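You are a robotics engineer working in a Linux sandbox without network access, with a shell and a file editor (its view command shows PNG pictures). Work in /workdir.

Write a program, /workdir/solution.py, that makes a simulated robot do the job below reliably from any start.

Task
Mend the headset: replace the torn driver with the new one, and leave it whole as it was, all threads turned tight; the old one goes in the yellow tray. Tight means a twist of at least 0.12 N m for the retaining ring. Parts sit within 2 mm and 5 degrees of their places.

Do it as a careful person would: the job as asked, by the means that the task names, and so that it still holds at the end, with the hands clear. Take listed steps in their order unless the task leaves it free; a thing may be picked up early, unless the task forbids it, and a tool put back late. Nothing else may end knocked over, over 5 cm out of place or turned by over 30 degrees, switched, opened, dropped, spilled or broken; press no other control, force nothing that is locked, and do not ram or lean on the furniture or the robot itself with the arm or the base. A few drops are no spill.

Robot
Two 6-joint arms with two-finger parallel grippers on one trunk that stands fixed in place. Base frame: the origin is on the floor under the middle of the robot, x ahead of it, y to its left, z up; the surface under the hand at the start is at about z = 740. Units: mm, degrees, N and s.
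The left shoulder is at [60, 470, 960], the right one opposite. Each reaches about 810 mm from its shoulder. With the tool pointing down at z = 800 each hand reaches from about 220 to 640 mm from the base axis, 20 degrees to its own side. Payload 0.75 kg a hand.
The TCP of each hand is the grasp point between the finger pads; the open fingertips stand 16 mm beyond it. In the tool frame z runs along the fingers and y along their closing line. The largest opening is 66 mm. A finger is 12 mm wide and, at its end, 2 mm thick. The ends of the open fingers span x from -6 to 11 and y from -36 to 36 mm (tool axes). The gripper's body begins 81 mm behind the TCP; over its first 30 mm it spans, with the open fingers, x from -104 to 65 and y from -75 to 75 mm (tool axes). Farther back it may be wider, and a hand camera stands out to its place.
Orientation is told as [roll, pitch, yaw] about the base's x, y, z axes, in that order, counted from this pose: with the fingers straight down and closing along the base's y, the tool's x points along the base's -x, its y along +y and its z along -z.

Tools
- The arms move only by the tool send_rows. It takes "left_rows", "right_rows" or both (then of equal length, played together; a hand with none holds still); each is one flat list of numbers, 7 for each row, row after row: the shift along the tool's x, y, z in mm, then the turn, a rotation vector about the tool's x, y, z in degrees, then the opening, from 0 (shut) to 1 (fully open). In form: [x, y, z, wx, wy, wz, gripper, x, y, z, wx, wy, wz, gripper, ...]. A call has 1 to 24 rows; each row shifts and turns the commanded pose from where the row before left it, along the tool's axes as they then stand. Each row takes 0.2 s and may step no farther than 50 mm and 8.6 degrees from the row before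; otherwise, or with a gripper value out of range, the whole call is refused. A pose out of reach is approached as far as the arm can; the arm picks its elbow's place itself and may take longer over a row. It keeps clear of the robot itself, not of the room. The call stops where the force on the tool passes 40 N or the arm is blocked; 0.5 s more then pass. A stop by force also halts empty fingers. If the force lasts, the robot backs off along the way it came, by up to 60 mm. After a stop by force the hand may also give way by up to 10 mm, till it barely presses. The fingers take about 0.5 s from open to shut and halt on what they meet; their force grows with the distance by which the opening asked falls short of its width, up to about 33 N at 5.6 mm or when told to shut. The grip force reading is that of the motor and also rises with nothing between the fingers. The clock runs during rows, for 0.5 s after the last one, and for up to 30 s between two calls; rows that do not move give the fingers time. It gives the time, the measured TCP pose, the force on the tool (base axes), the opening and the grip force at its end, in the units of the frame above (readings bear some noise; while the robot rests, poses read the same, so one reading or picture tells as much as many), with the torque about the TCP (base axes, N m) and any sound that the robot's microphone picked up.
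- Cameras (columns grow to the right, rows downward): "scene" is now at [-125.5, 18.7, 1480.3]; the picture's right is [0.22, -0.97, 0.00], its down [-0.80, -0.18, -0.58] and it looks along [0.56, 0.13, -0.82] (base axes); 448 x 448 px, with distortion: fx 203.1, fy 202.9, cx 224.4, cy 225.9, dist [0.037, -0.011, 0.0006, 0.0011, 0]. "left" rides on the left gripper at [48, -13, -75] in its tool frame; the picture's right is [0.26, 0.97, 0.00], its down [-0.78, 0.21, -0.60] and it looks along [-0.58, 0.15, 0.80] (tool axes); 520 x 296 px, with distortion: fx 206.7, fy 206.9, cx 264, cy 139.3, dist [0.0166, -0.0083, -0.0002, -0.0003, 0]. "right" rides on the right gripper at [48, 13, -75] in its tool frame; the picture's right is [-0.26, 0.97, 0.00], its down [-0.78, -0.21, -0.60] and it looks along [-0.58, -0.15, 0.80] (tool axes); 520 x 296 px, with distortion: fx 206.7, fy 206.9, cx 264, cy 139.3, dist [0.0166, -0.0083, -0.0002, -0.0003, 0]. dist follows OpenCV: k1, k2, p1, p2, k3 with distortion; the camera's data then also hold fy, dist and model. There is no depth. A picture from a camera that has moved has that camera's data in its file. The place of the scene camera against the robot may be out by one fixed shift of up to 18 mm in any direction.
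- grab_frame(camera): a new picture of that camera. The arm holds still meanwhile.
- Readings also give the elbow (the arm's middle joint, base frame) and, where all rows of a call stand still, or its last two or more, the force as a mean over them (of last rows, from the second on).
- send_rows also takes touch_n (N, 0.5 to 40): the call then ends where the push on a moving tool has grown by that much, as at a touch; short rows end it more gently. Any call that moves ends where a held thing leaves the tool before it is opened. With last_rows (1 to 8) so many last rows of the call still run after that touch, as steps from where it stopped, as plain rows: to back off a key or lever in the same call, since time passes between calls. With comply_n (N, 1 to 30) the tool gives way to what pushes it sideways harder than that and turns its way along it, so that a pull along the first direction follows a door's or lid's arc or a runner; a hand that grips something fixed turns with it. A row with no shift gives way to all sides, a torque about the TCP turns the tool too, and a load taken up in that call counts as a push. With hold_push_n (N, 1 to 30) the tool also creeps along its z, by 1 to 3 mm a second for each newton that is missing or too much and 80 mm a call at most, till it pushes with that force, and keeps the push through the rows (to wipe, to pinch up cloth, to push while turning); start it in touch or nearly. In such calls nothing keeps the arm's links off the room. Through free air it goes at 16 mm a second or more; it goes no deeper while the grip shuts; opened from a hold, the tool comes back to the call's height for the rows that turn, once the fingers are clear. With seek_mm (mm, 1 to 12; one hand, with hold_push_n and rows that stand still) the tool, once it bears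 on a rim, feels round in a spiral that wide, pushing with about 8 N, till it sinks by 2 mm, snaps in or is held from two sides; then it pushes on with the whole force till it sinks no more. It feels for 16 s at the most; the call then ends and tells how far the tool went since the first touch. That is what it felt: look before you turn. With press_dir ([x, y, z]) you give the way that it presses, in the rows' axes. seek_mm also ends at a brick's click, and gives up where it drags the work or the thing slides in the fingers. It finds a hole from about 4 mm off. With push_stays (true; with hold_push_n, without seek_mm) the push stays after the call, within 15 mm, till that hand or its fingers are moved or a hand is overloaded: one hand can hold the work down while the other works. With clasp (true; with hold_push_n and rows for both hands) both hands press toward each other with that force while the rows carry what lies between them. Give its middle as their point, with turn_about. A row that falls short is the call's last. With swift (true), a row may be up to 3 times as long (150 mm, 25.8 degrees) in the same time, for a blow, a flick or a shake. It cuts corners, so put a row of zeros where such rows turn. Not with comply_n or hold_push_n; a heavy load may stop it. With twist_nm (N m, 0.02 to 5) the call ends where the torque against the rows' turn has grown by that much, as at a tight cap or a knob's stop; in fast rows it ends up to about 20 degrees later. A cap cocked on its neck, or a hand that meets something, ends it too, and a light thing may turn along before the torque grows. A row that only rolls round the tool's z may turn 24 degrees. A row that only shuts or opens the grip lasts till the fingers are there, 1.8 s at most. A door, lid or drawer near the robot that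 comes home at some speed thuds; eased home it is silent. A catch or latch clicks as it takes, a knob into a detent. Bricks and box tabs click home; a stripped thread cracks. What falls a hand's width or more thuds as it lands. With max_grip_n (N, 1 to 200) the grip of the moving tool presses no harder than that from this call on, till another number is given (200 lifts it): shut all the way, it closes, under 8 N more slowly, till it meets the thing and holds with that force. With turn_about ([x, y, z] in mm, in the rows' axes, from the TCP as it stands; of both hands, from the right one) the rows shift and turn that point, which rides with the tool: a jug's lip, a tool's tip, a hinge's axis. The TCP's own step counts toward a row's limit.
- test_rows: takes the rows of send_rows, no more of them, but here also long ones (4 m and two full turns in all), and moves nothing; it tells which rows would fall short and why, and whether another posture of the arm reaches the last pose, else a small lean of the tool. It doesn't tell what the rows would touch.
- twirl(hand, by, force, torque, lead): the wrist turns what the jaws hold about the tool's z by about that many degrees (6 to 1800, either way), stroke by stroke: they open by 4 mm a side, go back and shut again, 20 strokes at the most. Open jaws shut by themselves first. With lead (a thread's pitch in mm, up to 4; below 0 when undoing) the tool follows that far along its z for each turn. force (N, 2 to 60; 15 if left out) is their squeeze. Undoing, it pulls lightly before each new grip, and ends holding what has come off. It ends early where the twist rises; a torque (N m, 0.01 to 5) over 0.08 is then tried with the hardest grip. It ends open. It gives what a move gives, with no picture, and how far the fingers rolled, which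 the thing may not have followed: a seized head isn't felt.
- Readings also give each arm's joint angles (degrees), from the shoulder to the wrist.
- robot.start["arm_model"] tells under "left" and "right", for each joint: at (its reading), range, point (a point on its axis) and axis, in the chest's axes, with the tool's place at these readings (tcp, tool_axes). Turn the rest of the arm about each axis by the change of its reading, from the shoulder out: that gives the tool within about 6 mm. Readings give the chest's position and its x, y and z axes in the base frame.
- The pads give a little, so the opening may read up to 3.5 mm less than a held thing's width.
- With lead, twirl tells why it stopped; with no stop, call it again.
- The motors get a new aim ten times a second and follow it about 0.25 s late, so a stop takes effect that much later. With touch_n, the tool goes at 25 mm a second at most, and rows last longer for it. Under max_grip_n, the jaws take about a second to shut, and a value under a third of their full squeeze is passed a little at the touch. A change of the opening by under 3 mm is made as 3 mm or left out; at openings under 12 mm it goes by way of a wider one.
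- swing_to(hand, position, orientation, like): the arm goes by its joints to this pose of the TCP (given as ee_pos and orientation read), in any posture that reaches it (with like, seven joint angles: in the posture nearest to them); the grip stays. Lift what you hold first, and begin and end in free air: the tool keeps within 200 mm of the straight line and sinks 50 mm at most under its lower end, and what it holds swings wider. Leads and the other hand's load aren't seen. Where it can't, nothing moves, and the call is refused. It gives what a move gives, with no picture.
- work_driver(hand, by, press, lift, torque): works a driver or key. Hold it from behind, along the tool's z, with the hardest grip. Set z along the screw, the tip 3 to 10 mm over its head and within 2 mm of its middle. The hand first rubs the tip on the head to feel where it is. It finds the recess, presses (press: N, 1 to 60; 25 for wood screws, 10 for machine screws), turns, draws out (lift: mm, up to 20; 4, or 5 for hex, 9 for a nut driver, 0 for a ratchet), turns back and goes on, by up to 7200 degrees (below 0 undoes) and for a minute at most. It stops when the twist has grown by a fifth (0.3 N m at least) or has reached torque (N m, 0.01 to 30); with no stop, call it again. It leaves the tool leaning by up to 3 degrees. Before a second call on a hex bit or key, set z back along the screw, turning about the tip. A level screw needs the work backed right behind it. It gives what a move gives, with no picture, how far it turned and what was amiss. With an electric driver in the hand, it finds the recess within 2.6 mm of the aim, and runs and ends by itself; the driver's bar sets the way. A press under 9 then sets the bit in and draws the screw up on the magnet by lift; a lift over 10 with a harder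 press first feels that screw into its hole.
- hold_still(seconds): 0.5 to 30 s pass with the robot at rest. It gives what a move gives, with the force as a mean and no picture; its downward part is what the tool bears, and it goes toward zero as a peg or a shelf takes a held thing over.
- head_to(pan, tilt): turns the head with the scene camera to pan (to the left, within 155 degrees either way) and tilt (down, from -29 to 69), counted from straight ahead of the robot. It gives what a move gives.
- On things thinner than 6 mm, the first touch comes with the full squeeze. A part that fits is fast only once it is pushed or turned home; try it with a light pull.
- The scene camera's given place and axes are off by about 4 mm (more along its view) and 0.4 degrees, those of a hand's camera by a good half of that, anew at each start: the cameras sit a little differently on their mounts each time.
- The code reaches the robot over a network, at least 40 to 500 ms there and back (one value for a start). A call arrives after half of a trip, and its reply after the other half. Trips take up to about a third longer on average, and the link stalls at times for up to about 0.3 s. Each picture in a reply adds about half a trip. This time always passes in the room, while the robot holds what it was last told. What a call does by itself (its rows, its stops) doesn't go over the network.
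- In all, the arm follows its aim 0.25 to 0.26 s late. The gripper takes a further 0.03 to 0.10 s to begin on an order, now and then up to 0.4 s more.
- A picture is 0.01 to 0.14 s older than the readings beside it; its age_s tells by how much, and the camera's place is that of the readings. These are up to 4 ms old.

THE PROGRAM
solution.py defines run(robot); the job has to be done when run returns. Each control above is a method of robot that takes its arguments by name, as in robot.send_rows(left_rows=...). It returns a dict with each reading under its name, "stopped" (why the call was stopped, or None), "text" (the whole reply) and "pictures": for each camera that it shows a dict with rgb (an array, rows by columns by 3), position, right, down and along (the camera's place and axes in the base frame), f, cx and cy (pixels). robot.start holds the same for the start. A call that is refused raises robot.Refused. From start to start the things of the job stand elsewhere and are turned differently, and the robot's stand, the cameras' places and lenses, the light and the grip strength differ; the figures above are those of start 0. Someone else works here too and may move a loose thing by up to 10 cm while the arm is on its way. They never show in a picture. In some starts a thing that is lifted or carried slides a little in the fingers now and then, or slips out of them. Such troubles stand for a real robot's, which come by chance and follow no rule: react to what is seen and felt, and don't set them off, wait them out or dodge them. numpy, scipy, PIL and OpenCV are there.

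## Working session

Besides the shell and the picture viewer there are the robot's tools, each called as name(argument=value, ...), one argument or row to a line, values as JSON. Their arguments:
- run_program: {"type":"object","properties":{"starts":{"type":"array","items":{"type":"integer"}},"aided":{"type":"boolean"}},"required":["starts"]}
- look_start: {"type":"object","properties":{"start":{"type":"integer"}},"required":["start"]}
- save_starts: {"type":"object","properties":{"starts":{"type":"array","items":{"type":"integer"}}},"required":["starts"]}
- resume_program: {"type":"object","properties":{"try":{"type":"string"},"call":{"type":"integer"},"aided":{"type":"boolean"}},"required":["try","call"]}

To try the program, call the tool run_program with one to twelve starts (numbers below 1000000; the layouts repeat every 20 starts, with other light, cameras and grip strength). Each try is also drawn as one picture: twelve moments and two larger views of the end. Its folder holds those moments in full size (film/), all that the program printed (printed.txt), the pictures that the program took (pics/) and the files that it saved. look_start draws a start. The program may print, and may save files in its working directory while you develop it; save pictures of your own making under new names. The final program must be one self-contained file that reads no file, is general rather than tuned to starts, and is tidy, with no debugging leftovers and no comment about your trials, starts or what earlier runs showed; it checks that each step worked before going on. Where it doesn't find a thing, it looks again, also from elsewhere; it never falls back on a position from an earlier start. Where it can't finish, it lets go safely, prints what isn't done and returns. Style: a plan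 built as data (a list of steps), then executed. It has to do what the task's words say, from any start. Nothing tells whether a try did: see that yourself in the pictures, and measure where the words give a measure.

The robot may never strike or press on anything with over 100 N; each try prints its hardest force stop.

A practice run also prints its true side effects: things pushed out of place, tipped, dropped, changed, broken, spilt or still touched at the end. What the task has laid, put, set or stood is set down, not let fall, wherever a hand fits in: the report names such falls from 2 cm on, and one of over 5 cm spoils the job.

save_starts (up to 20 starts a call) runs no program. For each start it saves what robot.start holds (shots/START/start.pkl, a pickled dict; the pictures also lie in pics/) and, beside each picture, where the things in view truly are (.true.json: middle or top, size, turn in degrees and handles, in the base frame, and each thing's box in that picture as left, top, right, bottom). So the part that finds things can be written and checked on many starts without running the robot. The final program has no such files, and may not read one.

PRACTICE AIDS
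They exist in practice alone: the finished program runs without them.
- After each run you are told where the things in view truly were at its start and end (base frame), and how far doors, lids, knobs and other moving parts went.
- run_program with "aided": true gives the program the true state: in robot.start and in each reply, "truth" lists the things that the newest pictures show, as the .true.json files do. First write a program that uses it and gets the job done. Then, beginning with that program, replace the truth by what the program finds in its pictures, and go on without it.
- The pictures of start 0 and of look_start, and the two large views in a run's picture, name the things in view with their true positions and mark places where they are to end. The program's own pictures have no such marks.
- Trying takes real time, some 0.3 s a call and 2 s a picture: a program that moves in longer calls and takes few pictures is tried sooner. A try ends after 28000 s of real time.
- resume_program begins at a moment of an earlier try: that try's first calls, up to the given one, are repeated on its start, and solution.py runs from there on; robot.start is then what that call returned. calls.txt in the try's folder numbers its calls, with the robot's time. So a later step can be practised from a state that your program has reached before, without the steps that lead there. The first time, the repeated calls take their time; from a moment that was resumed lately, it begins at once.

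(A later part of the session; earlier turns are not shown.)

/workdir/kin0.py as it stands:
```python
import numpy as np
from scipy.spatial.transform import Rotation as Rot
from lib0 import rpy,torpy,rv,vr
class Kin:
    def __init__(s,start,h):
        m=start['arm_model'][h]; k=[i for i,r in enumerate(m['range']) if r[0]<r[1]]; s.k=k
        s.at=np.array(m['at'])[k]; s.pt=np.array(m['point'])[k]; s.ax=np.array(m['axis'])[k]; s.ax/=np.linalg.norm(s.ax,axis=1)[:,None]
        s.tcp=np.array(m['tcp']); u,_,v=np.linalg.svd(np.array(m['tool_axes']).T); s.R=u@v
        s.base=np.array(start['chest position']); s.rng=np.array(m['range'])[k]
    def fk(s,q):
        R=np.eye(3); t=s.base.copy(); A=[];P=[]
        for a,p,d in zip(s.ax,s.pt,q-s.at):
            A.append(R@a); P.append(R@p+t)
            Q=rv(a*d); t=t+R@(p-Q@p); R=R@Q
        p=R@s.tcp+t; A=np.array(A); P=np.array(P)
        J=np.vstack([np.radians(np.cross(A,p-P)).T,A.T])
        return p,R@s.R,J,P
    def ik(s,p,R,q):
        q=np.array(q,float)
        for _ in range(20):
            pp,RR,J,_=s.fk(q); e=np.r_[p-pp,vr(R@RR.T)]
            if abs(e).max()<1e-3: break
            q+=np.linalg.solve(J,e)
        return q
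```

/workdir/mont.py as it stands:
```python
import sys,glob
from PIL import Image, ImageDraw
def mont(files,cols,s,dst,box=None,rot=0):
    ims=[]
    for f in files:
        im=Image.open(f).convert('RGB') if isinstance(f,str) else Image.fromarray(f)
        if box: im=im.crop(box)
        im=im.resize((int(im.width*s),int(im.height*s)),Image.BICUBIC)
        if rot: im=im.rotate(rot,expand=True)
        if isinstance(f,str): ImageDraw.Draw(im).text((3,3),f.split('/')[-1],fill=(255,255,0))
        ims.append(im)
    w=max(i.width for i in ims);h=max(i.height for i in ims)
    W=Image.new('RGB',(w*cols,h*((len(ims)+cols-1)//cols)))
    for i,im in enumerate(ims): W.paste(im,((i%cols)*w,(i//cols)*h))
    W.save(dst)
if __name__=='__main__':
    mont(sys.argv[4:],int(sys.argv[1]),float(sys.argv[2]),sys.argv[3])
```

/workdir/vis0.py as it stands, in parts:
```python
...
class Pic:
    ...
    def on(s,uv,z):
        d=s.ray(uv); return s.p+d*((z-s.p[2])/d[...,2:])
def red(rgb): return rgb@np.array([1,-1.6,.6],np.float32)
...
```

```bash
cd /workdir; cat > lib1.py <<'E'
import numpy as np, pickle, time
from scipy.spatial.transform import Rotation as Rot
np.set_printoptions(precision=2,suppress=True,linewidth=200)
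R0=np.diag([-1.,1.,-1.])
def rpy(o): return Rot.from_euler('xyz',o,degrees=True).as_matrix()@R0
def torpy(R): return Rot.from_matrix(R@R0).as_euler('xyz',degrees=True)
def rv(v): return Rot.from_rotvec(v,degrees=True).as_matrix()
def vr(R): return Rot.from_matrix(R).as_rotvec(degrees=True)
def V(*a): return np.array(a,float)
E
sed -n '/^class Kin/,$p' kin0.py >> lib1.py; cat >> lib1.py <<'E'
LOG=[]
class Arm:
    def __init__(s,robot,h,dq=None,w=None):
        s.r=robot; s.h=h; s.K=Kin(robot.start,h); s.dq=np.zeros(6) if dq is None else np.array(dq); s.w=np.zeros(3) if w is None else np.array(w)
        s.take(robot.start); s.cp,s.cR=s.rp.copy(),s.rR.copy(); s.g=min(1,s.gap/66)
        s.mid=np.zeros(6); s.half=V(.38,.85,.6,.12,.2,.4)
    def take(s,o):
        h=s.h; s.o=o; s.rp=np.array(o[h+'_ee_pos'],float); s.rR=rpy(o[h+'_orientation'])
        s.q=s.K.ik(s.rp,s.rR,np.array(o[h+'_joint angles'])[s.K.k]); s.gap=o[h+'_finger_gap']; s.F=np.array(o[h+'_wrist_force']); s.T=np.array(o[h+'_torque'])
        s.p,s.R,_,_=s.K.fk(s.q+s.dq); s.p=s.p+s.w
        return o
    def qof(s,p,R): return s.K.ik(np.array(p)-s.w,R,s.q+s.dq)-s.dq
    def rows(s,p,R,g=None,step=40,turn=8,n=None):
        g=s.g if g is None else g
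        d=np.array(p,float)-s.cp; w=vr(s.cR.T@R)
        n=n or int(max(1,np.ceil(np.linalg.norm(d)/step),np.ceil(np.linalg.norm(w)/turn)))
        out=[]; Rc=s.cR
        for i in range(n):
            out.append(list(Rc.T@d/n)+list(w/n)+[g]); Rc=Rc@rv(w/n)
        return out
    def send(s,rows,**k):
        for i in range(0,len(rows),24):
            o=s.take(s.r.send_rows(**{s.h+'_rows':[float(x) for r in rows[i:i+24] for x in r]},**k))
            for r in rows[i:i+24]:
                s.cp=s.cp+s.cR@np.array(r[:3],float); s.cR=s.cR@rv(r[3:6]); s.g=r[6]
            if o['stopped']: print('STOP',o['stopped']); break
        return o
    def goq(s,q,g=None,step=40,turn=8,still=0,**k):
        p,R,_,_=s.K.fk(q); rows=s.rows(p,R,g,step,turn)
        return s.send(rows+[[0]*6+[rows[-1][6]]]*still,**k)
    def go(s,p,R,**k):
        q=s.qof(p,R); d=q-s.q
        return s.goq(q+s.mid+s.half*np.clip(d/.15,-1,1),**k)
    def lag(s): return s.K.ik(s.cp,s.cR,s.q)-s.q
    def settle(s,p,R,tol=.5,n=6,**k):
        q=s.qof(p,R); tq=V(.04,.05,.07,.15,.12,.4)
        for i in range(n):
            d=q-s.q; q0=s.q.copy(); l0=s.lag(); sg=np.where(abs(d)>tq,np.sign(d),0)
            s.goq(q+s.mid+s.half*sg,**k); l=s.lag(); moved=(s.q-q0)*sg>tq
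            stuck=(sg!=0)&~moved
            s.mid+=np.where(moved,.7*(l-s.mid-s.half*sg),0)+np.where(stuck,.12*s.half*sg+.5*(q-s.q),0)
            e=s.p-p; print('   settle',i,e,vr(s.R@R.T),s.mid)
            if np.linalg.norm(e)<tol and np.linalg.norm(vr(s.R@R.T)[:2])<.5: break
    def grip(s,g,**k): return s.send([[0]*6+[g]],**k)
    def rep(s,tag=''):
        o=s.o;h=s.h
        extra=[l for l in o['text'].split('\n') if not l.startswith(('t:','left_','right_','chest','head pan','left joints','right joints'))]
        print(tag,h[0],'t',o['t'],'p',s.p,torpy(s.R),'cmd-read',s.cp-s.rp,'F',s.F,'T',s.T,'gap',s.gap,o[h+'_grip_force'],extra)
    def snap(s,tag,cam=None,show=()):
        o=s.r.grab_frame(camera=cam or s.h); LOG.append((tag,o,s.o))
        for t in o.get('truth',[]):
            if any(n in t['name'] for n in show) and 'centre' in t: print('      ',t['name'],t['centre'],t['yaw'],t['tilt'])
        return o
def thing(o,name,near=None):
    c=[t for t in o['truth'] if t['name']==name]
    if near is not None: c.sort(key=lambda t:np.linalg.norm(np.array(t['centre'][:2])-near[:2]))
    return c[0] if c else None
def save(): pickle.dump(LOG,open('log.pkl','wb'))
E
cat lib1.py > solution.py; cat >> solution.py <<'E'
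def run(robot):
    L=Arm(robot,'left',[1.88,0.54,-0.09,-4.22,-1.57,1.14],[-1,-1.18,.13]); s=robot.start
    c=V(350.3,102.3,0); D=rpy([0,0,0]); A=('pad','headset')
    o=robot.test_rows(left_rows=[0,0,10,0,0,0,1]); print(o)
    o=robot.test_rows(left_rows=[-900,0,10,0,0,0,1]); print(o)
    p=c+[0,39,0]
    L.go(p+[0,0,850],D,g=.6); L.settle(p+[0,0,820],D); L.rep('above'); L.snap('above')
    L.settle(p+[0,0,797],D); L.rep('at'); L.snap('at')
    L.grip(0); L.rep('shut'); L.snap('shut',show=A)
    for z in (800,803,806,810,820,835):
        L.go(p+[0,0,z],D,still=2,step=3); L.rep(f'up{z}'); L.snap(f'up{z}',show=A)
    L.snap('scene','scene')
    save()
E
```

```text
(no output)
```

run_program(
  starts=[3],
  aided=true,
)

```text
start 3: the program ran to its end; ended at 23 s after 32 calls; force stops 0; side effects: hp pad left is still touched; picture: runs/004_start3/film.png
truly, at the start (base frame, mm): studio headset middle [413.0, 36.0, 753.0], turned -94.0 degrees; new driver middle [424.0, 265.0, 754.0], turned -78.0 degrees; good driver middle [342.0, -21.0, 767.0], turned -94.0 degrees; retaining ring middle [350.0, 102.0, 771.0], turned -94.0 degrees; ear pad middle [350.0, 102.0, 777.0], turned -94.0 degrees; retaining ring middle [342.0, -21.0, 771.0], turned -94.0 degrees; ear pad middle [342.0, -21.0, 777.0], turned -94.0 degrees; torn driver middle [350.0, 102.0, 767.0], turned -94.0 degrees; scrap top [392.0, -200.0, 744.0], turned -97.0 degrees; yellow tray middle [392.0, -200.0, 754.0], turned -97.0 degrees; blue spares tray middle [424.0, 265.0, 745.0], turned -78.0 degrees; headset leaflet middle [734.0, 50.0, 873.0], turned -77.0 degrees
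truly, at the end (base frame, mm): studio headset middle [398.0, 41.0, 768.0], turned -97.0 degrees; new driver middle [424.0, 265.0, 754.0], turned -78.0 degrees; good driver middle [326.0, -14.0, 785.0], turned -96.0 degrees; retaining ring middle [341.0, 108.0, 800.0], turned -97.0 degrees; ear pad middle [342.0, 108.0, 805.0], turned -97.0 degrees; retaining ring middle [327.0, -14.0, 790.0], turned -97.0 degrees; ear pad middle [327.0, -15.0, 795.0], turned -97.0 degrees; torn driver middle [341.0, 109.0, 795.0], turned -97.0 degrees; scrap top [392.0, -200.0, 744.0], turned -97.0 degrees; blue spares tray middle [424.0, 265.0, 745.0], turned -78.0 degrees; yellow tray middle [392.0, -200.0, 754.0], turned -97.0 degrees; headset leaflet middle [734.0, 50.0, 873.0], turned -77.0 degrees
11.1 p [352.53 139.47 799.95] [-0.54 -0.53  0.1 ] cmd-read [-1.72 -1.34  5.23] F [ 6.9 -5.3 -2.9] T [0.06 0.08 0.06] gap 40.0 0.1 []
shut l t 12.2 p [352.44 139.57 800.25] [-0.54 -0.53  0.1 ] cmd-read [-1.62 -1.44  4.93] F [ 4.2 -4.7  0. ] T [ 0.12 -0.03  0.11] gap 18.5 32.7 []
       studio headset [412.0, 35.0, 753.0] -94.0 0
       ear pad [350.0, 101.0, 777.0] -94.0 0
       ear pad [341.0, -22.0, 777.0] -94.0 0
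       headset leaflet [734.0, 50.0, 873.0] -77.0 0
up800 l t 13.9 p [350.01 141.87 800.37] [0.08 0.15 0.12] cmd-read [-2.18  1.73 -1.48] F [ 1.1  0.  -0.7] T [-0.24 -0.09  0.12] gap 18.9 32.7 []
       studio headset [409.0, 37.0, 753.0] -95.0 0
       ear pad [347.0, 104.0, 777.0] -95.0 0
       ear pad [337.0, -20.0, 777.0] -95.0 0
       headset leaflet [734.0, 50.0, 873.0] -77.0 0
up803 l t 15.9 p [349.03 143.06 801.24] [0.48 0.44 0.14] cmd-read [ 2.69 -3.28  9.59] F [ 2.8 -3.7 -3.7] T [ 0.08 -0.04  0.17] gap 18.5 33.2 []
       studio headset [407.0, 38.0, 754.0] -95.0 0
       ear pad [346.0, 105.0, 778.0] -95.0 0
       ear pad [335.0, -18.0, 777.0] -95.0 0
       headset leaflet [734.0, 50.0, 873.0] -77.0 0
up806 l t 17.4 p [348.25 144.02 803.33] [0.8  0.63 0.06] cmd-read [ 4.25 -4.65 10.63] F [-0.3  0.5 -7.4] T [ 0.09 -0.11  0.12] gap 18.5 32.8 []
       studio headset [406.0, 39.0, 755.0] -95.0 1
       ear pad [345.0, 106.0, 780.0] -95.0 1
       ear pad [334.0, -17.0, 778.0] -95.0 1
       headset leaflet [734.0, 50.0, 873.0] -77.0 0
up810 l t 18.9 p [349.16 143.3  806.94] [ 0.52  0.42 -0.12] cmd-read [ 4.69 -5.06 12.  ] F [ 0.3 -1.6 -6.5] T [ 0.2  -0.09  0.12] gap 18.5 32.8 []
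       studio headset [405.0, 38.0, 756.0] -96.0 2
       ear pad [345.0, 106.0, 783.0] -96.0 2
       ear pad [333.0, -18.0, 780.0] -96.0 2
       headset leaflet [734.0, 50.0, 873.0] -77.0 0
up820 l t 20.7 p [348.15 144.36 817.51] [ 0.77  0.67 -0.02] cmd-read [ 4.4  -5.63 11.43] F [ 1.  -0.4 -7.7] T [ 0.18 -0.09 -0.05] gap 18.5 33.3 []
       studio headset [402.0, 40.0, 761.0] -96.0 4
       ear pad [343.0, 107.0, 792.0] -96.0 4
       ear pad [330.0, -16.0, 787.0] -96.0 4
       headset leaflet [734.0, 50.0, 873.0] -77.0 0
up835 l t 23.0 p [348.09 144.69 831.79] [0.94 0.8  0.02] cmd-read [ 4.28 -5.69 12.18] F [ 0.2 -0.5 -8. ] T [ 0.2   0.   -0.04] gap 18.5 32.1 []
       studio headset [398.0, 41.0, 768.0] -97.0 8
       ear pad [342.0, 108.0, 805.0] -97.0 8
       ear pad [327.0, -15.0, 795.0] -97.0 8
       headset leaflet [734.0, 50.0, 873.0] -77.0 0
```

```bash
cd /workdir; head -22 runs/004_start3/printed.txt | cut -c1-420; python3 mont.py 3 1.2 v/a.png $(ls runs/004_start3/pics/*left.png | sed -n '2,4p;8,10p')
```

```text
{'stopped': None, 'text': 'every row is in reach', 'every row is in reach': '', 'truth': [{'name': 'studio headset', 'centre': [413.0, 36.0, 753.0], 'size': [225.0, 222.0, 26.0], 'yaw': -94.0, 'tilt': 0, 'foot_top_z': [740.0, 767.0]}, {'name': 'new driver', 'centre': [424.0, 265.0, 754.0], 'size': [40.0, 40.0, 16.0], 'yaw': -78.0, 'tilt': 0, 'foot_top_z': [746.0, 762.0]}, {'name': 'good driver', 'centre': [342.0, -21
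{'stopped': None, 'text': 'left hand would fall short: row 1 (row 1: the arm is stretched; short by 752.0 mm and 0.0 degrees; no clear posture reaches the last pose from here)', 'left hand would fall short': 'row 1 (row 1: the arm is stretched; short by 752.0 mm and 0.0 degrees; no clear posture reaches the last pose from here)', 'truth': [{'name': 'studio headset', 'centre': [413.0, 36.0, 753.0], 'size': [225.0, 222
   settle 0 [-0.39  0.61 -1.52] [0.08 0.47 0.1 ] [ 0.11 -0.18  0.07  0.   -0.15  0.  ]
   settle 1 [-2.88 -1.06  0.36] [ 0.07  0.16 -0.3 ] [-0.13 -0.09 -0.03 -0.07 -0.25  0.  ]
   settle 2 [ 0.88 -0.46  0.91] [-0.24 -0.23  0.09] [-0.1   0.08 -0.05 -0.07 -0.08  0.  ]
   settle 3 [-0.34  1.64 -3.04] [0.45 0.27 0.17] [-0.1  -0.19 -0.05 -0.07 -0.16  0.  ]
   settle 4 [-0.04  0.45  1.05] [0.06 0.16 0.21] [-0.02 -0.13 -0.05 -0.07 -0.16  0.  ]
   settle 5 [-1.52 -0.86 -2.47] [ 0.15  0.27 -0.02] [-0.15 -0.39  0.07 -0.07 -0.17  0.  ]
above l t 6.4 p [348.78 140.44 817.53] [ 0.15  0.27 -0.02] cmd-read [-3.16  2.27 -5.33] F [-0.7  2.   2. ] T [ 0.02 -0.01  0.08] gap 40.0 0.0 []
   settle 0 [-0.17 -0.84  1.12] [ 0.07 -0.13 -0.21] [-0.27 -0.34  0.16 -0.07 -0.29  0.  ]
   settle 1 [ 0.69  0.35 -1.38] [ 0.04 -0.12  0.17] [-0.24 -0.46  0.14  0.02 -0.12  0.  ]
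   settle 2 [0.14 0.66 1.26] [-0.05  0.16  0.51] [-0.13 -0.33  0.14 -0.11 -0.28  0.  ]
   settle 3 [ 1.77 -1.84  1.15] [-0.66 -0.53  0.28] [-0.1  -0.14  0.14 -0.16  0.24  0.  ]
   settle 4 [-0.73  1.49 -1.75] [0.36 0.37 0.19] [-0.1  -0.3   0.15 -0.16  0.03  0.  ]
   settle 5 [ 2.23 -1.83  2.95] [-0.54 -0.53  0.1 ] [-0.04 -0.08  0.15 -0.16  0.25  0.  ]
at l t 11.1 p [352.53 139.47 799.95] [-0.54 -0.53  0.1 ] cmd-read [-1.72 -1.34  5.23] F [ 6.9 -5.3 -2.9] T [0.06 0.08 0.06] gap 40.0 0.1 []
shut l t 12.2 p [352.44 139.57 800.25] [-0.54 -0.53  0.1 ] cmd-read [-1.62 -1.44  4.93] F [ 4.2 -4.7  0. ] T [ 0.12 -0.03  0.11] gap 18.5 32.7 []
       studio headset [412.0, 35.0, 753.0] -94.0 0
       ear pad [350.0, 101.0, 777.0] -94.0 0
       ear pad [341.0, -22.0, 777.0] -94.0 0
       headset leaflet [734.0, 50.0, 873.0] -77.0 0
up800 l t 13.9 p [350.01 141.87 800.37] [0.08 0.15 0.12] cmd-read [-2.18  1.73 -1.48] F [ 1.1  0.  -0.7] T [-0.24 -0.09  0.12] gap 18.9 32.7 []
```

View /workdir/v/a.png

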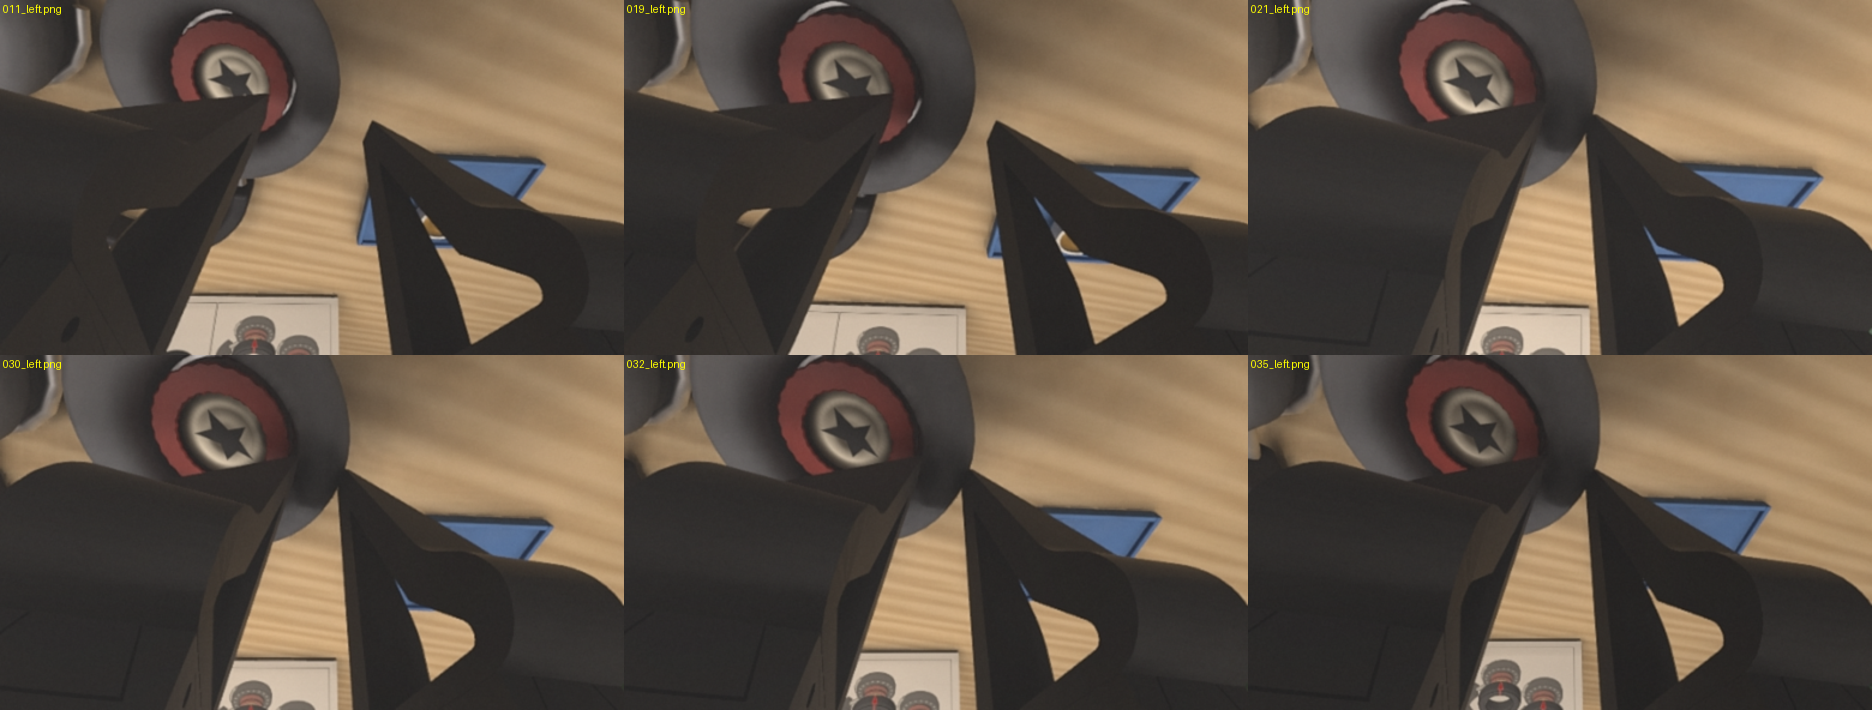

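View /workdir/runs/004_start3/film.png

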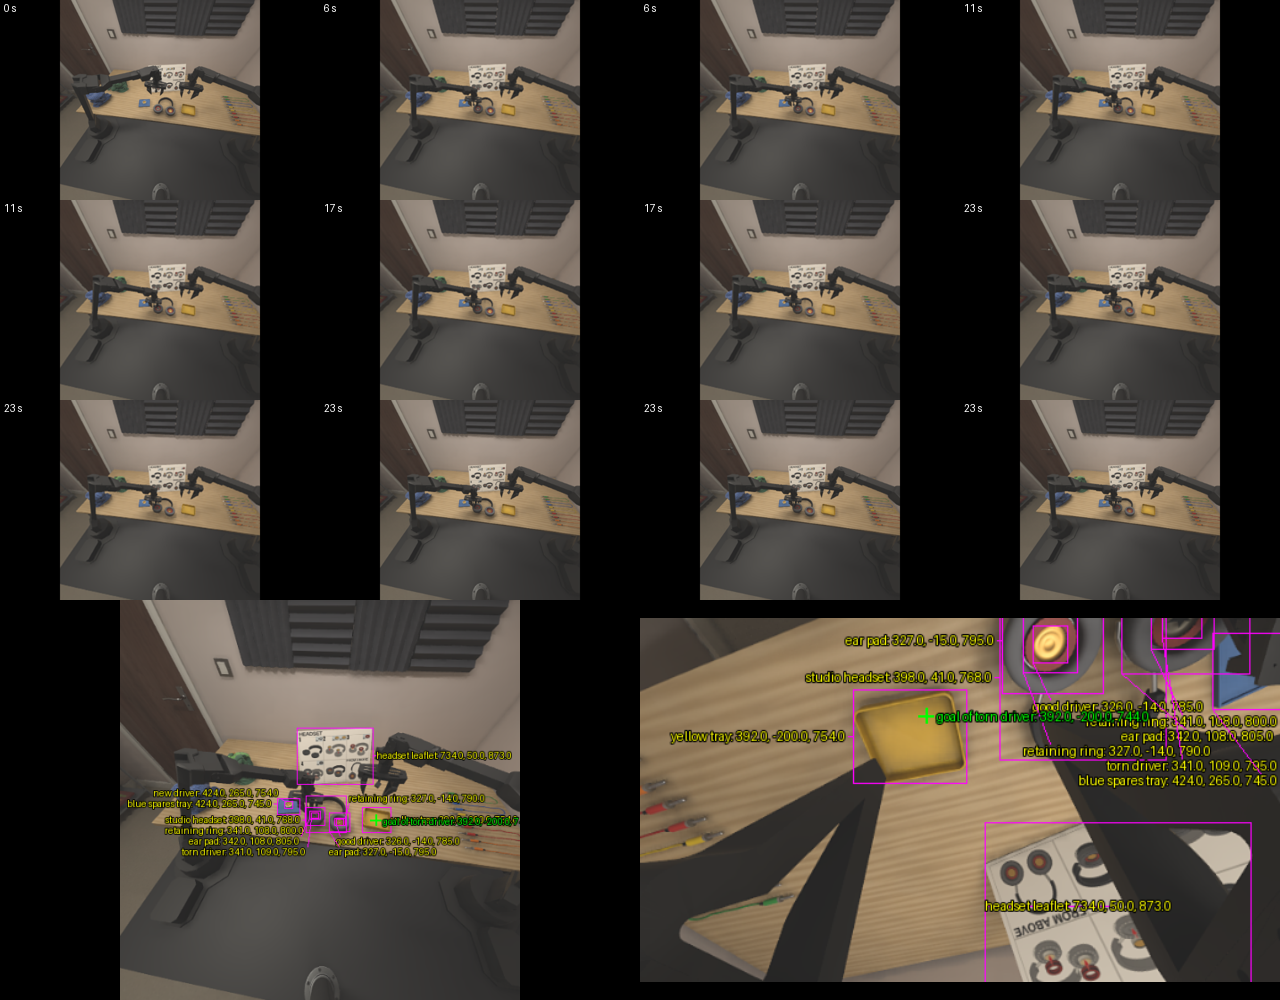

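```bash
cd /workdir; python3 - <<'E'
s=open('lib1.py').read()
a=s.index('    def settle('); b=s.index('    def grip(')
s=s[:a]+'''    def settle(s,p,R,tol=.5,ztol=1.2,n=7,verbose=True,**k):
        W=V(1,1,tol/ztol,tol/.5,tol/.5,tol/1.5)
        for i in range(n+1):
            e=np.r_[p-s.p,vr(R@s.R.T)]
            if verbose: print('   settle',i,e,s.lag(),s.mid)
            if i==n or (np.linalg.norm(e[:2])<tol and abs(e[2])<ztol and np.linalg.norm(e[3:5])<.6 and abs(e[5])<2): break
            J=s.K.fk(s.q+s.dq)[2]; d=s.qof(p,R)-s.q
            if np.linalg.norm(e[:3])<8:
                best=None
                for m in range(1,64):
                    u=np.array([(m>>j)&1 for j in range(6)],bool); x=np.zeros(6)
                    x[u]=np.linalg.lstsq((J*W[:,None])[:,u],e*W,rcond=None)[0]
                    cost=(((J@x-e)*W)**2).sum()+(V(.1,.15,.2,.04,.06,.01)*u).sum()
                    if best is None or cost<best[0]: best=cost,x
                d=best[1]
            l=s.lag(); sg=np.sign(d); q0=s.q.copy()
            edge=(l-s.mid)*sg>.8*s.half
            want=np.where(edge,l+np.where(abs(d)<.6,.85*d,d-.1*sg),d+s.mid+.85*s.half*sg)
            s.goq(s.q+np.where(sg==0,l,want),step=20,still=0,**k)
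            moved=(s.q-q0)*sg>.07
            s.mid+=np.where(moved,.35*(s.lag()-s.mid-s.half*sg),0)
'''+s[b:]
open('lib1.py','w').write(s)
E
(cat lib1.py; grep -v set_print vis0.py) > solution.py; cat >> solution.py <<'E'
def ringpos(o,cam,guess):
    pic=Pic(o['pictures'][cam]); F=red(pic.rgb); lab,n=ndi.label(ndi.gaussian_filter(F,1)>25); cs=[]
    for j in range(1,n+1):
        mm=ndi.binary_fill_holes(lab==j)
        if (mm.sum()-(lab==j).sum())<100: continue
        ys,xs=np.nonzero(mm&(lab!=j)); cs.append(pic.on(np.array([xs.mean(),ys.mean()]),778))
    return min(cs,key=lambda c:np.linalg.norm(c[:2]-guess[:2]))
def run(robot):
    L=Arm(robot,'left',[1.88,0.54,-0.09,-4.22,-1.57,1.14],[-1,-1.18,.13]); Rr=Arm(robot,'right'); s=robot.start
    c=V(350.3,102.3,0); c2=V(341.7,-21.4,0); D=rpy([0,0,0]); A=('pad','headset')
    L.go(V(330,380,850),D)
    for g in (1,.8,.6,.3,0): L.grip(g); L.snap(f'fl{g}')
    Rr.go(V(300,-330,850),D)
    for g in (1,.8,.6,.3,0): Rr.grip(g); Rr.snap(f'fr{g}')
    T=rpy([35,0,0])
    T=rv([0,0,-30])@rpy([35,0,0])
    Rr.go(c2+[0,0,850],T,g=1); Rr.settle(c2+[0,0,820],T); o=Rr.snap('r'); e=ringpos(o,'right',c2)-c2; e[2]=0; print('right err',e); Rr.w-=e; Rr.take(Rr.o)
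    Rr.settle(c2+[0,39,820],T); Rr.grip(0); Rr.snap('r2')
    Rr.settle(c2+[0,39,806],T); Rr.rep('pre')
    Rr.send([[0]*7]*6,hold_push_n=20,push_stays=True,press_dir=[float(x) for x in Rr.cR.T@[0,0,-1]]); Rr.rep('pushed'); Rr.snap('r3',show=A)
    p=c+[0,39,0]
    L.go(p+[0,0,850],D,g=.6); L.settle(p+[0,0,815],D); L.rep('above'); L.snap('above')
    L.settle(p+[0,0,797],D); L.rep('at')
    L.grip(0); L.rep('shut'); L.snap('shut',show=A)
    for z in range(9):
        L.send([[0,0,-4,0,0,0,0]]+[[0]*7]*2); L.rep(f'up{z}'); Rr.take(L.o); Rr.rep(); L.snap(f'up{z}',show=A)
    L.snap('scene','scene')
    save()
E
```

```text
(no output)
```

run_program(
  starts=[3],
  aided=true,
)

```text
start 3: the program crashed; ended at 19 s after 27 calls; force stops 0; side effects: none; picture: runs/005_start3/film.png
truly, at the start (base frame, mm): studio headset middle [413.0, 36.0, 753.0], turned -94.0 degrees; new driver middle [424.0, 265.0, 754.0], turned -78.0 degrees; good driver middle [342.0, -21.0, 767.0], turned -94.0 degrees; retaining ring middle [350.0, 102.0, 771.0], turned -94.0 degrees; ear pad middle [350.0, 102.0, 777.0], turned -94.0 degrees; retaining ring middle [342.0, -21.0, 771.0], turned -94.0 degrees; ear pad middle [342.0, -21.0, 777.0], turned -94.0 degrees; torn driver middle [350.0, 102.0, 767.0], turned -94.0 degrees; scrap top [392.0, -200.0, 744.0], turned -97.0 degrees; yellow tray middle [392.0, -200.0, 754.0], turned -97.0 degrees; blue spares tray middle [424.0, 265.0, 745.0], turned -78.0 degrees; headset leaflet middle [734.0, 50.0, 873.0], turned -77.0 degrees
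truly, at the end (base frame, mm): studio headset middle [413.0, 36.0, 753.0], turned -94.0 degrees; new driver middle [424.0, 265.0, 754.0], turned -78.0 degrees; good driver middle [342.0, -21.0, 767.0], turned -94.0 degrees; retaining ring middle [350.0, 102.0, 771.0], turned -94.0 degrees; ear pad middle [350.0, 102.0, 777.0], turned -94.0 degrees; retaining ring middle [342.0, -21.0, 771.0], turned -94.0 degrees; ear pad middle [342.0, -21.0, 777.0], turned -94.0 degrees; torn driver middle [350.0, 102.0, 767.0], turned -94.0 degrees; scrap top [392.0, -200.0, 744.0], turned -97.0 degrees; blue spares tray middle [424.0, 265.0, 745.0], turned -78.0 degrees; yellow tray middle [392.0, -200.0, 754.0], turned -97.0 degrees; headset leaflet middle [734.0, 50.0, 873.0], turned -77.0 degrees; green gig t-shirt middle [656.0, 655.0, 782.0], its own corners (two of the hem, then the upper outer ends) [[626.0, 699.0, 741.0], [553.0, 618.0, 742.0], [681.0, 596.0, 741.0], [579.0, 772.0, 741.0]], the middle of its top edge [666.0, 657.0, 743.0], 13% lying open
   settle 0 [  2.6   -0.8  -27.5    0.37  -0.56  -0.3 ] [ 0.21  0.54 -0.37 -0.75 -0.76  1.17] [0. 0. 0. 0. 0. 0.]
   settle 1 [ 0.4  -0.5   1.8   0.19  0.12 -0.2 ] [-0.43  0.45  0.61  0.64 -0.57 -0.68] [ 0.   -0.14  0.    0.18 -0.13 -0.1 ]
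   settle 2 [ 0.7   1.8   1.7   0.38 -0.34  0.5 ] [-0.38 -0.87  0.37 -0.05 -0.08  0.18] [ 0.   -0.1   0.    0.15 -0.18 -0.14]
   settle 3 [-0.1   0.3   0.2  -0.26  0.15  0.4 ] [-0.39 -0.81  0.22  0.68 -0.11 -1.13] [ 0.   -0.1   0.    0.29 -0.09 -0.35]
Traceback (most recent call last):
  File "solution.py", line 185, in run
    Rr.go(c2+[0,0,850],T,g=1); Rr.settle(c2+[0,0,820],T); o=Rr.snap('r'); e=ringpos(o,'right',c2)-c2; e[2]=0; print('right err',e); Rr.w-=e; Rr.take(Rr.o)
                                                                            ~~~~~~~^^^^^^^^^^^^^^
  File "solution.py", line 175, in ringpos
    return min(cs,key=lambda c:np.linalg.norm(c[:2]-guess[:2]))
ValueError: min() iterable argument is empty
```

```bash
cd /workdir; ls runs/005_start3/pics/*.png | tr '\n' ' '; python3 mont.py 4 0.9 v/a.png $(ls runs/005_start3/pics/*.png | sed -n '4,20p')
```

```text
runs/005_start3/pics/000_left.png runs/005_start3/pics/000_right.png runs/005_start3/pics/000_scene.png runs/005_start3/pics/003_left.png runs/005_start3/pics/005_left.png runs/005_start3/pics/008_left.png runs/005_start3/pics/010_left.png runs/005_start3/pics/012_left.png runs/005_start3/pics/015_right.png runs/005_start3/pics/018_right.png runs/005_start3/pics/020_right.png runs/005_start3/pics/022_right.png runs/005_start3/pics/024_right.png runs/005_start3/pics/030_right.png 
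```

View /workdir/v/a.png

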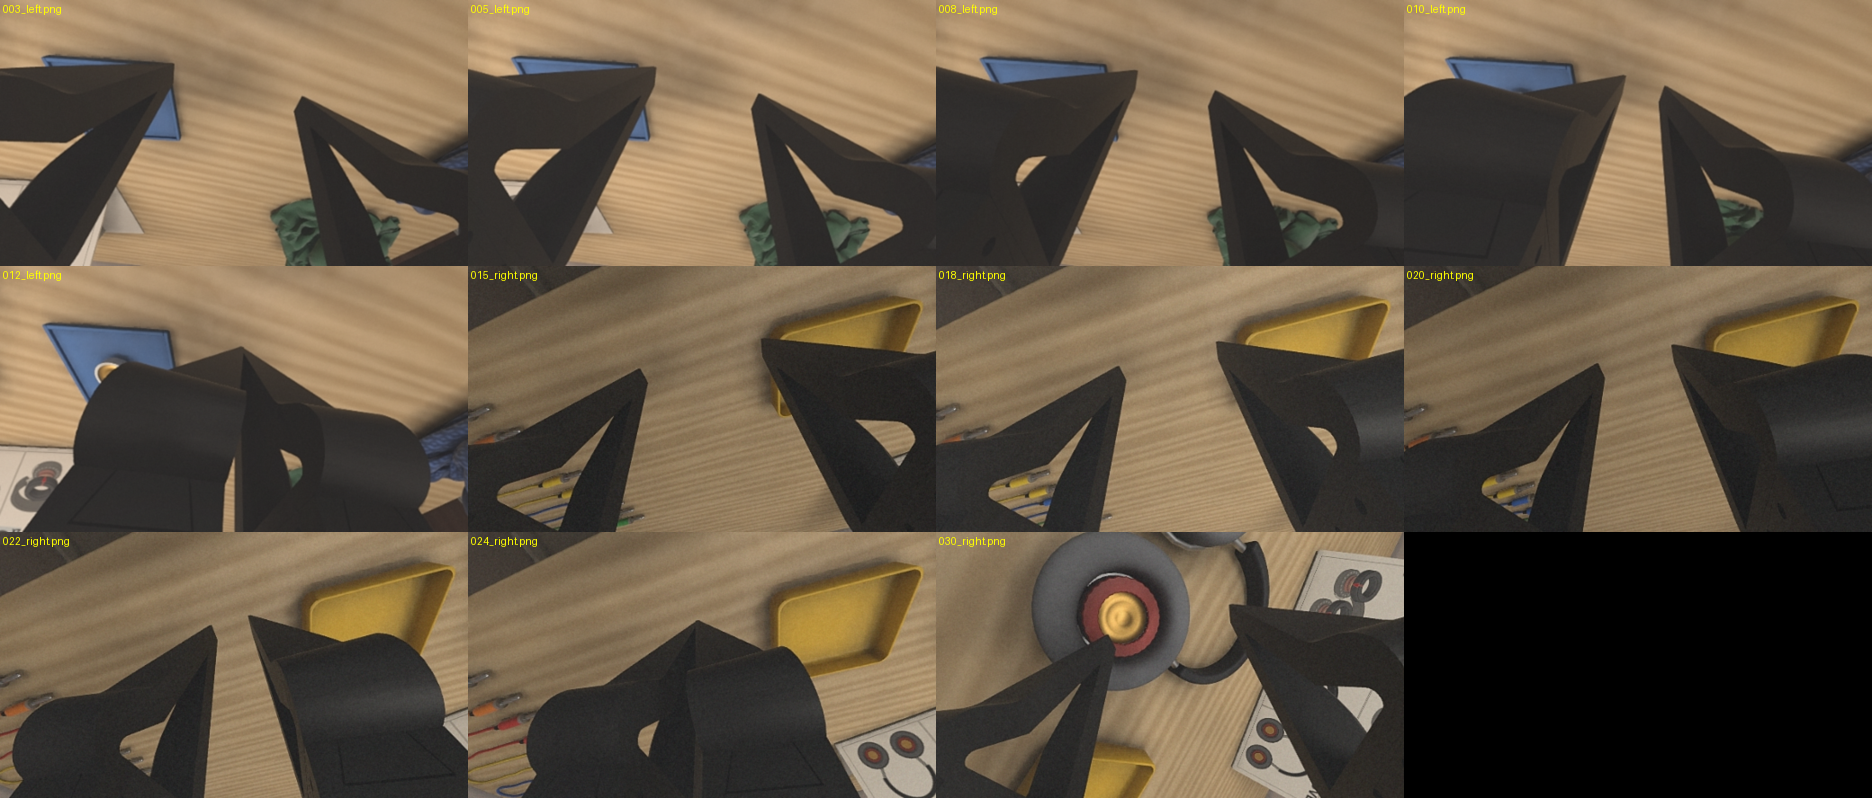

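```bash
cd /workdir; cat > exp_head.py <<'E'
def ringpos(o,cam,guess):
    pic=Pic(o['pictures'][cam]); F=red(pic.rgb); lab,n=ndi.label(ndi.gaussian_filter(F,1)>25); cs=[]
    for j in range(1,n+1):
        ys,xs=np.nonzero(lab==j)
        if len(xs)<200: continue
        M=cv2.moments(cv2.convexHull(np.stack([xs,ys],1))); cs.append(pic.on(np.array([M['m10'],M['m01']])/M['m00'],777))
    return min(cs,key=lambda c:np.linalg.norm(c[:2]-guess[:2]))
E
(cat lib1.py; grep -v set_print vis0.py; cat exp_head.py) > solution.py; cat >> solution.py <<'E'
def run(robot):
    L=Arm(robot,'left',[1.88,0.54,-0.09,-4.22,-1.57,1.14],[-1,-1.18,.13]); Rr=Arm(robot,'right'); s=robot.start
    c=V(350.3,102.3,0); c2=V(341.7,-21.4,0); D=rpy([0,0,0]); A=('pad','headset')
    L.go(V(330,300,870),D)
    T=rv([0,0,-30])@rpy([40,0,0])
    Rr.go(c2+[0,0,850],T,g=1); Rr.settle(c2+[0,0,820],T); o=Rr.snap('r'); e=ringpos(o,'right',c2)-c2; e[2]=0; print('right err',e); Rr.w-=e; Rr.take(Rr.o)
    t=c2+[0,39,790]-T[:,2]*16
    Rr.settle(t+[0,0,15],T); Rr.grip(0); Rr.snap('r2')
    Rr.settle(t+[0,0,4],T); Rr.rep('pre')
    Rr.send([[0]*7]*6,hold_push_n=20,push_stays=True,press_dir=[float(x) for x in Rr.cR.T@[0,0,-1]]); Rr.rep('pushed'); Rr.snap('r3',show=A)
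    p=c+[0,39,0]
    L.go(p+[0,0,850],D,g=.6); L.settle(p+[0,0,815],D); L.rep('above'); L.snap('above')
    L.settle(p+[0,0,797],D); L.rep('at')
    L.grip(0); L.rep('shut'); L.snap('shut',show=A)
    for z in range(9):
        L.send([[0,0,-4,0,0,0,0]]+[[0]*7]*2); L.rep(f'up{z}'); Rr.take(L.o); Rr.rep(); L.snap(f'up{z}',show=A)
    L.snap('scene','scene')
    save()
E
```

```text
(no output)
```

run_program(
  starts=[3],
  aided=true,
)

```text
start 3: the program ran to its end; ended at 45 s after 58 calls; force stops 1, the hardest at 40 N; side effects: none; picture: runs/006_start3/film.png
truly, at the start (base frame, mm): studio headset middle [413.0, 36.0, 753.0], turned -94.0 degrees; new driver middle [424.0, 265.0, 754.0], turned -78.0 degrees; good driver middle [342.0, -21.0, 767.0], turned -94.0 degrees; retaining ring middle [350.0, 102.0, 771.0], turned -94.0 degrees; ear pad middle [350.0, 102.0, 777.0], turned -94.0 degrees; retaining ring middle [342.0, -21.0, 771.0], turned -94.0 degrees; ear pad middle [342.0, -21.0, 777.0], turned -94.0 degrees; torn driver middle [350.0, 102.0, 767.0], turned -94.0 degrees; scrap top [392.0, -200.0, 744.0], turned -97.0 degrees; yellow tray middle [392.0, -200.0, 754.0], turned -97.0 degrees; blue spares tray middle [424.0, 265.0, 745.0], turned -78.0 degrees; headset leaflet middle [734.0, 50.0, 873.0], turned -77.0 degrees
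truly, at the end (base frame, mm): studio headset middle [414.0, 39.0, 753.0], turned -99.0 degrees; new driver middle [424.0, 265.0, 754.0], turned -78.0 degrees; retaining ring middle [358.0, 110.0, 771.0], turned -99.0 degrees; ear pad middle [358.0, 110.0, 777.0], turned -99.0 degrees; retaining ring middle [339.0, -12.0, 771.0], turned -99.0 degrees; ear pad middle [339.0, -12.0, 777.0], turned -99.0 degrees; torn driver middle [358.0, 110.0, 767.0], turned -99.0 degrees; blue spares tray middle [424.0, 265.0, 745.0], turned -78.0 degrees; yellow tray middle [392.0, -200.0, 754.0], turned -97.0 degrees; headset leaflet middle [734.0, 50.0, 873.0], turned -77.0 degrees
  9.57] F [-0.4 -0.6  0.6] T [-0.07  0.01 -0.11] gap 0.0 25.7 ['stops so far: 1, the hardest at 40 N']
       studio headset [414.0, 39.0, 753.0] -99.0 0
       ear pad [358.0, 110.0, 777.0] -99.0 0
       ear pad [339.0, -12.0, 777.0] -99.0 0
       headset leaflet [734.0, 50.0, 873.0] -77.0 0
up5 l t 41.1 p [349.07 147.46 806.9 ] [1.83 1.09 0.2 ] cmd-read [ -2.72   7.21 -30.15] F [ 0.2  0.4 -4. ] T [-0.1  -0.07 -0.04] gap 0.0 23.3 ['stops so far: 1, the hardest at 40 N']
 r t 41.1 p [345.8  19.1 795.4] [ 41.7   0.9 -30.5] cmd-read [-4.32 -7.49  9.57] F [-0.7 -0.6  0. ] T [-0.12  0.   -0.02] gap 0.0 25.8 ['stops so far: 1, the hardest at 40 N']
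       studio headset [414.0, 39.0, 753.0] -99.0 0
       ear pad [358.0, 110.0, 777.0] -99.0 0
       ear pad [339.0, -12.0, 777.0] -99.0 0
       headset leaflet [734.0, 50.0, 873.0] -77.0 0
up6 l t 42.4 p [349.14 147.48 810.  ] [1.85 1.08 0.13] cmd-read [ -2.3    7.1  -29.27] F [-0.4  0.  -4.7] T [-0.11 -0.03 -0.03] gap 0.0 23.6 ['stops so far: 1, the hardest at 40 N']
 r t 42.4 p [345.8  19.1 795.4] [ 41.7   0.9 -30.5] cmd-read [-4.32 -7.49  9.57] F [ 0.3 -0.1  0.4] T [-0.07  0.01 -0.07] gap 0.0 25.8 ['stops so far: 1, the hardest at 40 N']
       studio headset [414.0, 39.0, 753.0] -99.0 0
       ear pad [358.0, 110.0, 777.0] -99.0 0
       ear pad [339.0, -12.0, 777.0] -99.0 0
       headset leaflet [734.0, 50.0, 873.0] -77.0 0
up7 l t 43.6 p [349.03 147.43 814.09] [1.87 1.16 0.17] cmd-read [ -1.67   7.08 -29.39] F [-0.3  0.5 -4.9] T [-0.13 -0.06 -0.04] gap 0.0 23.0 ['stops so far: 1, the hardest at 40 N']
 r t 43.6 p [345.7  19.2 795.4] [ 41.7   0.9 -30.5] cmd-read [-4.22 -7.59  9.57] F [ 0.3  0.4 -0.1] T [-0.06  0.03 -0.1 ] gap 0.0 25.9 ['stops so far: 1, the hardest at 40 N']
       studio headset [414.0, 39.0, 753.0] -99.0 0
       ear pad [358.0, 110.0, 777.0] -99.0 0
       ear pad [339.0, -12.0, 777.0] -99.0 0
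       headset leaflet [734.0, 50.0, 873.0] -77.0 0
up8 l t 44.9 p [349.41 147.02 818.31] [1.88 1.04 0.21] cmd-read [ -1.54   7.37 -29.62] F [ 0.   2.  -4.7] T [-0.09 -0.01 -0.06] gap 0.0 23.3 ['stops so far: 1, the hardest at 40 N']
 r t 44.9 p [345.7  19.2 795.4] [ 41.7   0.9 -30.5] cmd-read [-4.22 -7.59  9.57] F [-1.3  0.1  0.6] T [-0.09 -0.01 -0.06] gap 0.0 25.6 ['stops so far: 1, the hardest at 40 N']
       studio headset [414.0, 39.0, 753.0] -99.0 0
       ear pad [358.0, 110.0, 777.0] -99.0 0
       ear pad [339.0, -12.0, 777.0] -99.0 0
       headset leaflet [734.0, 50.0, 873.0] -77.0 0
```

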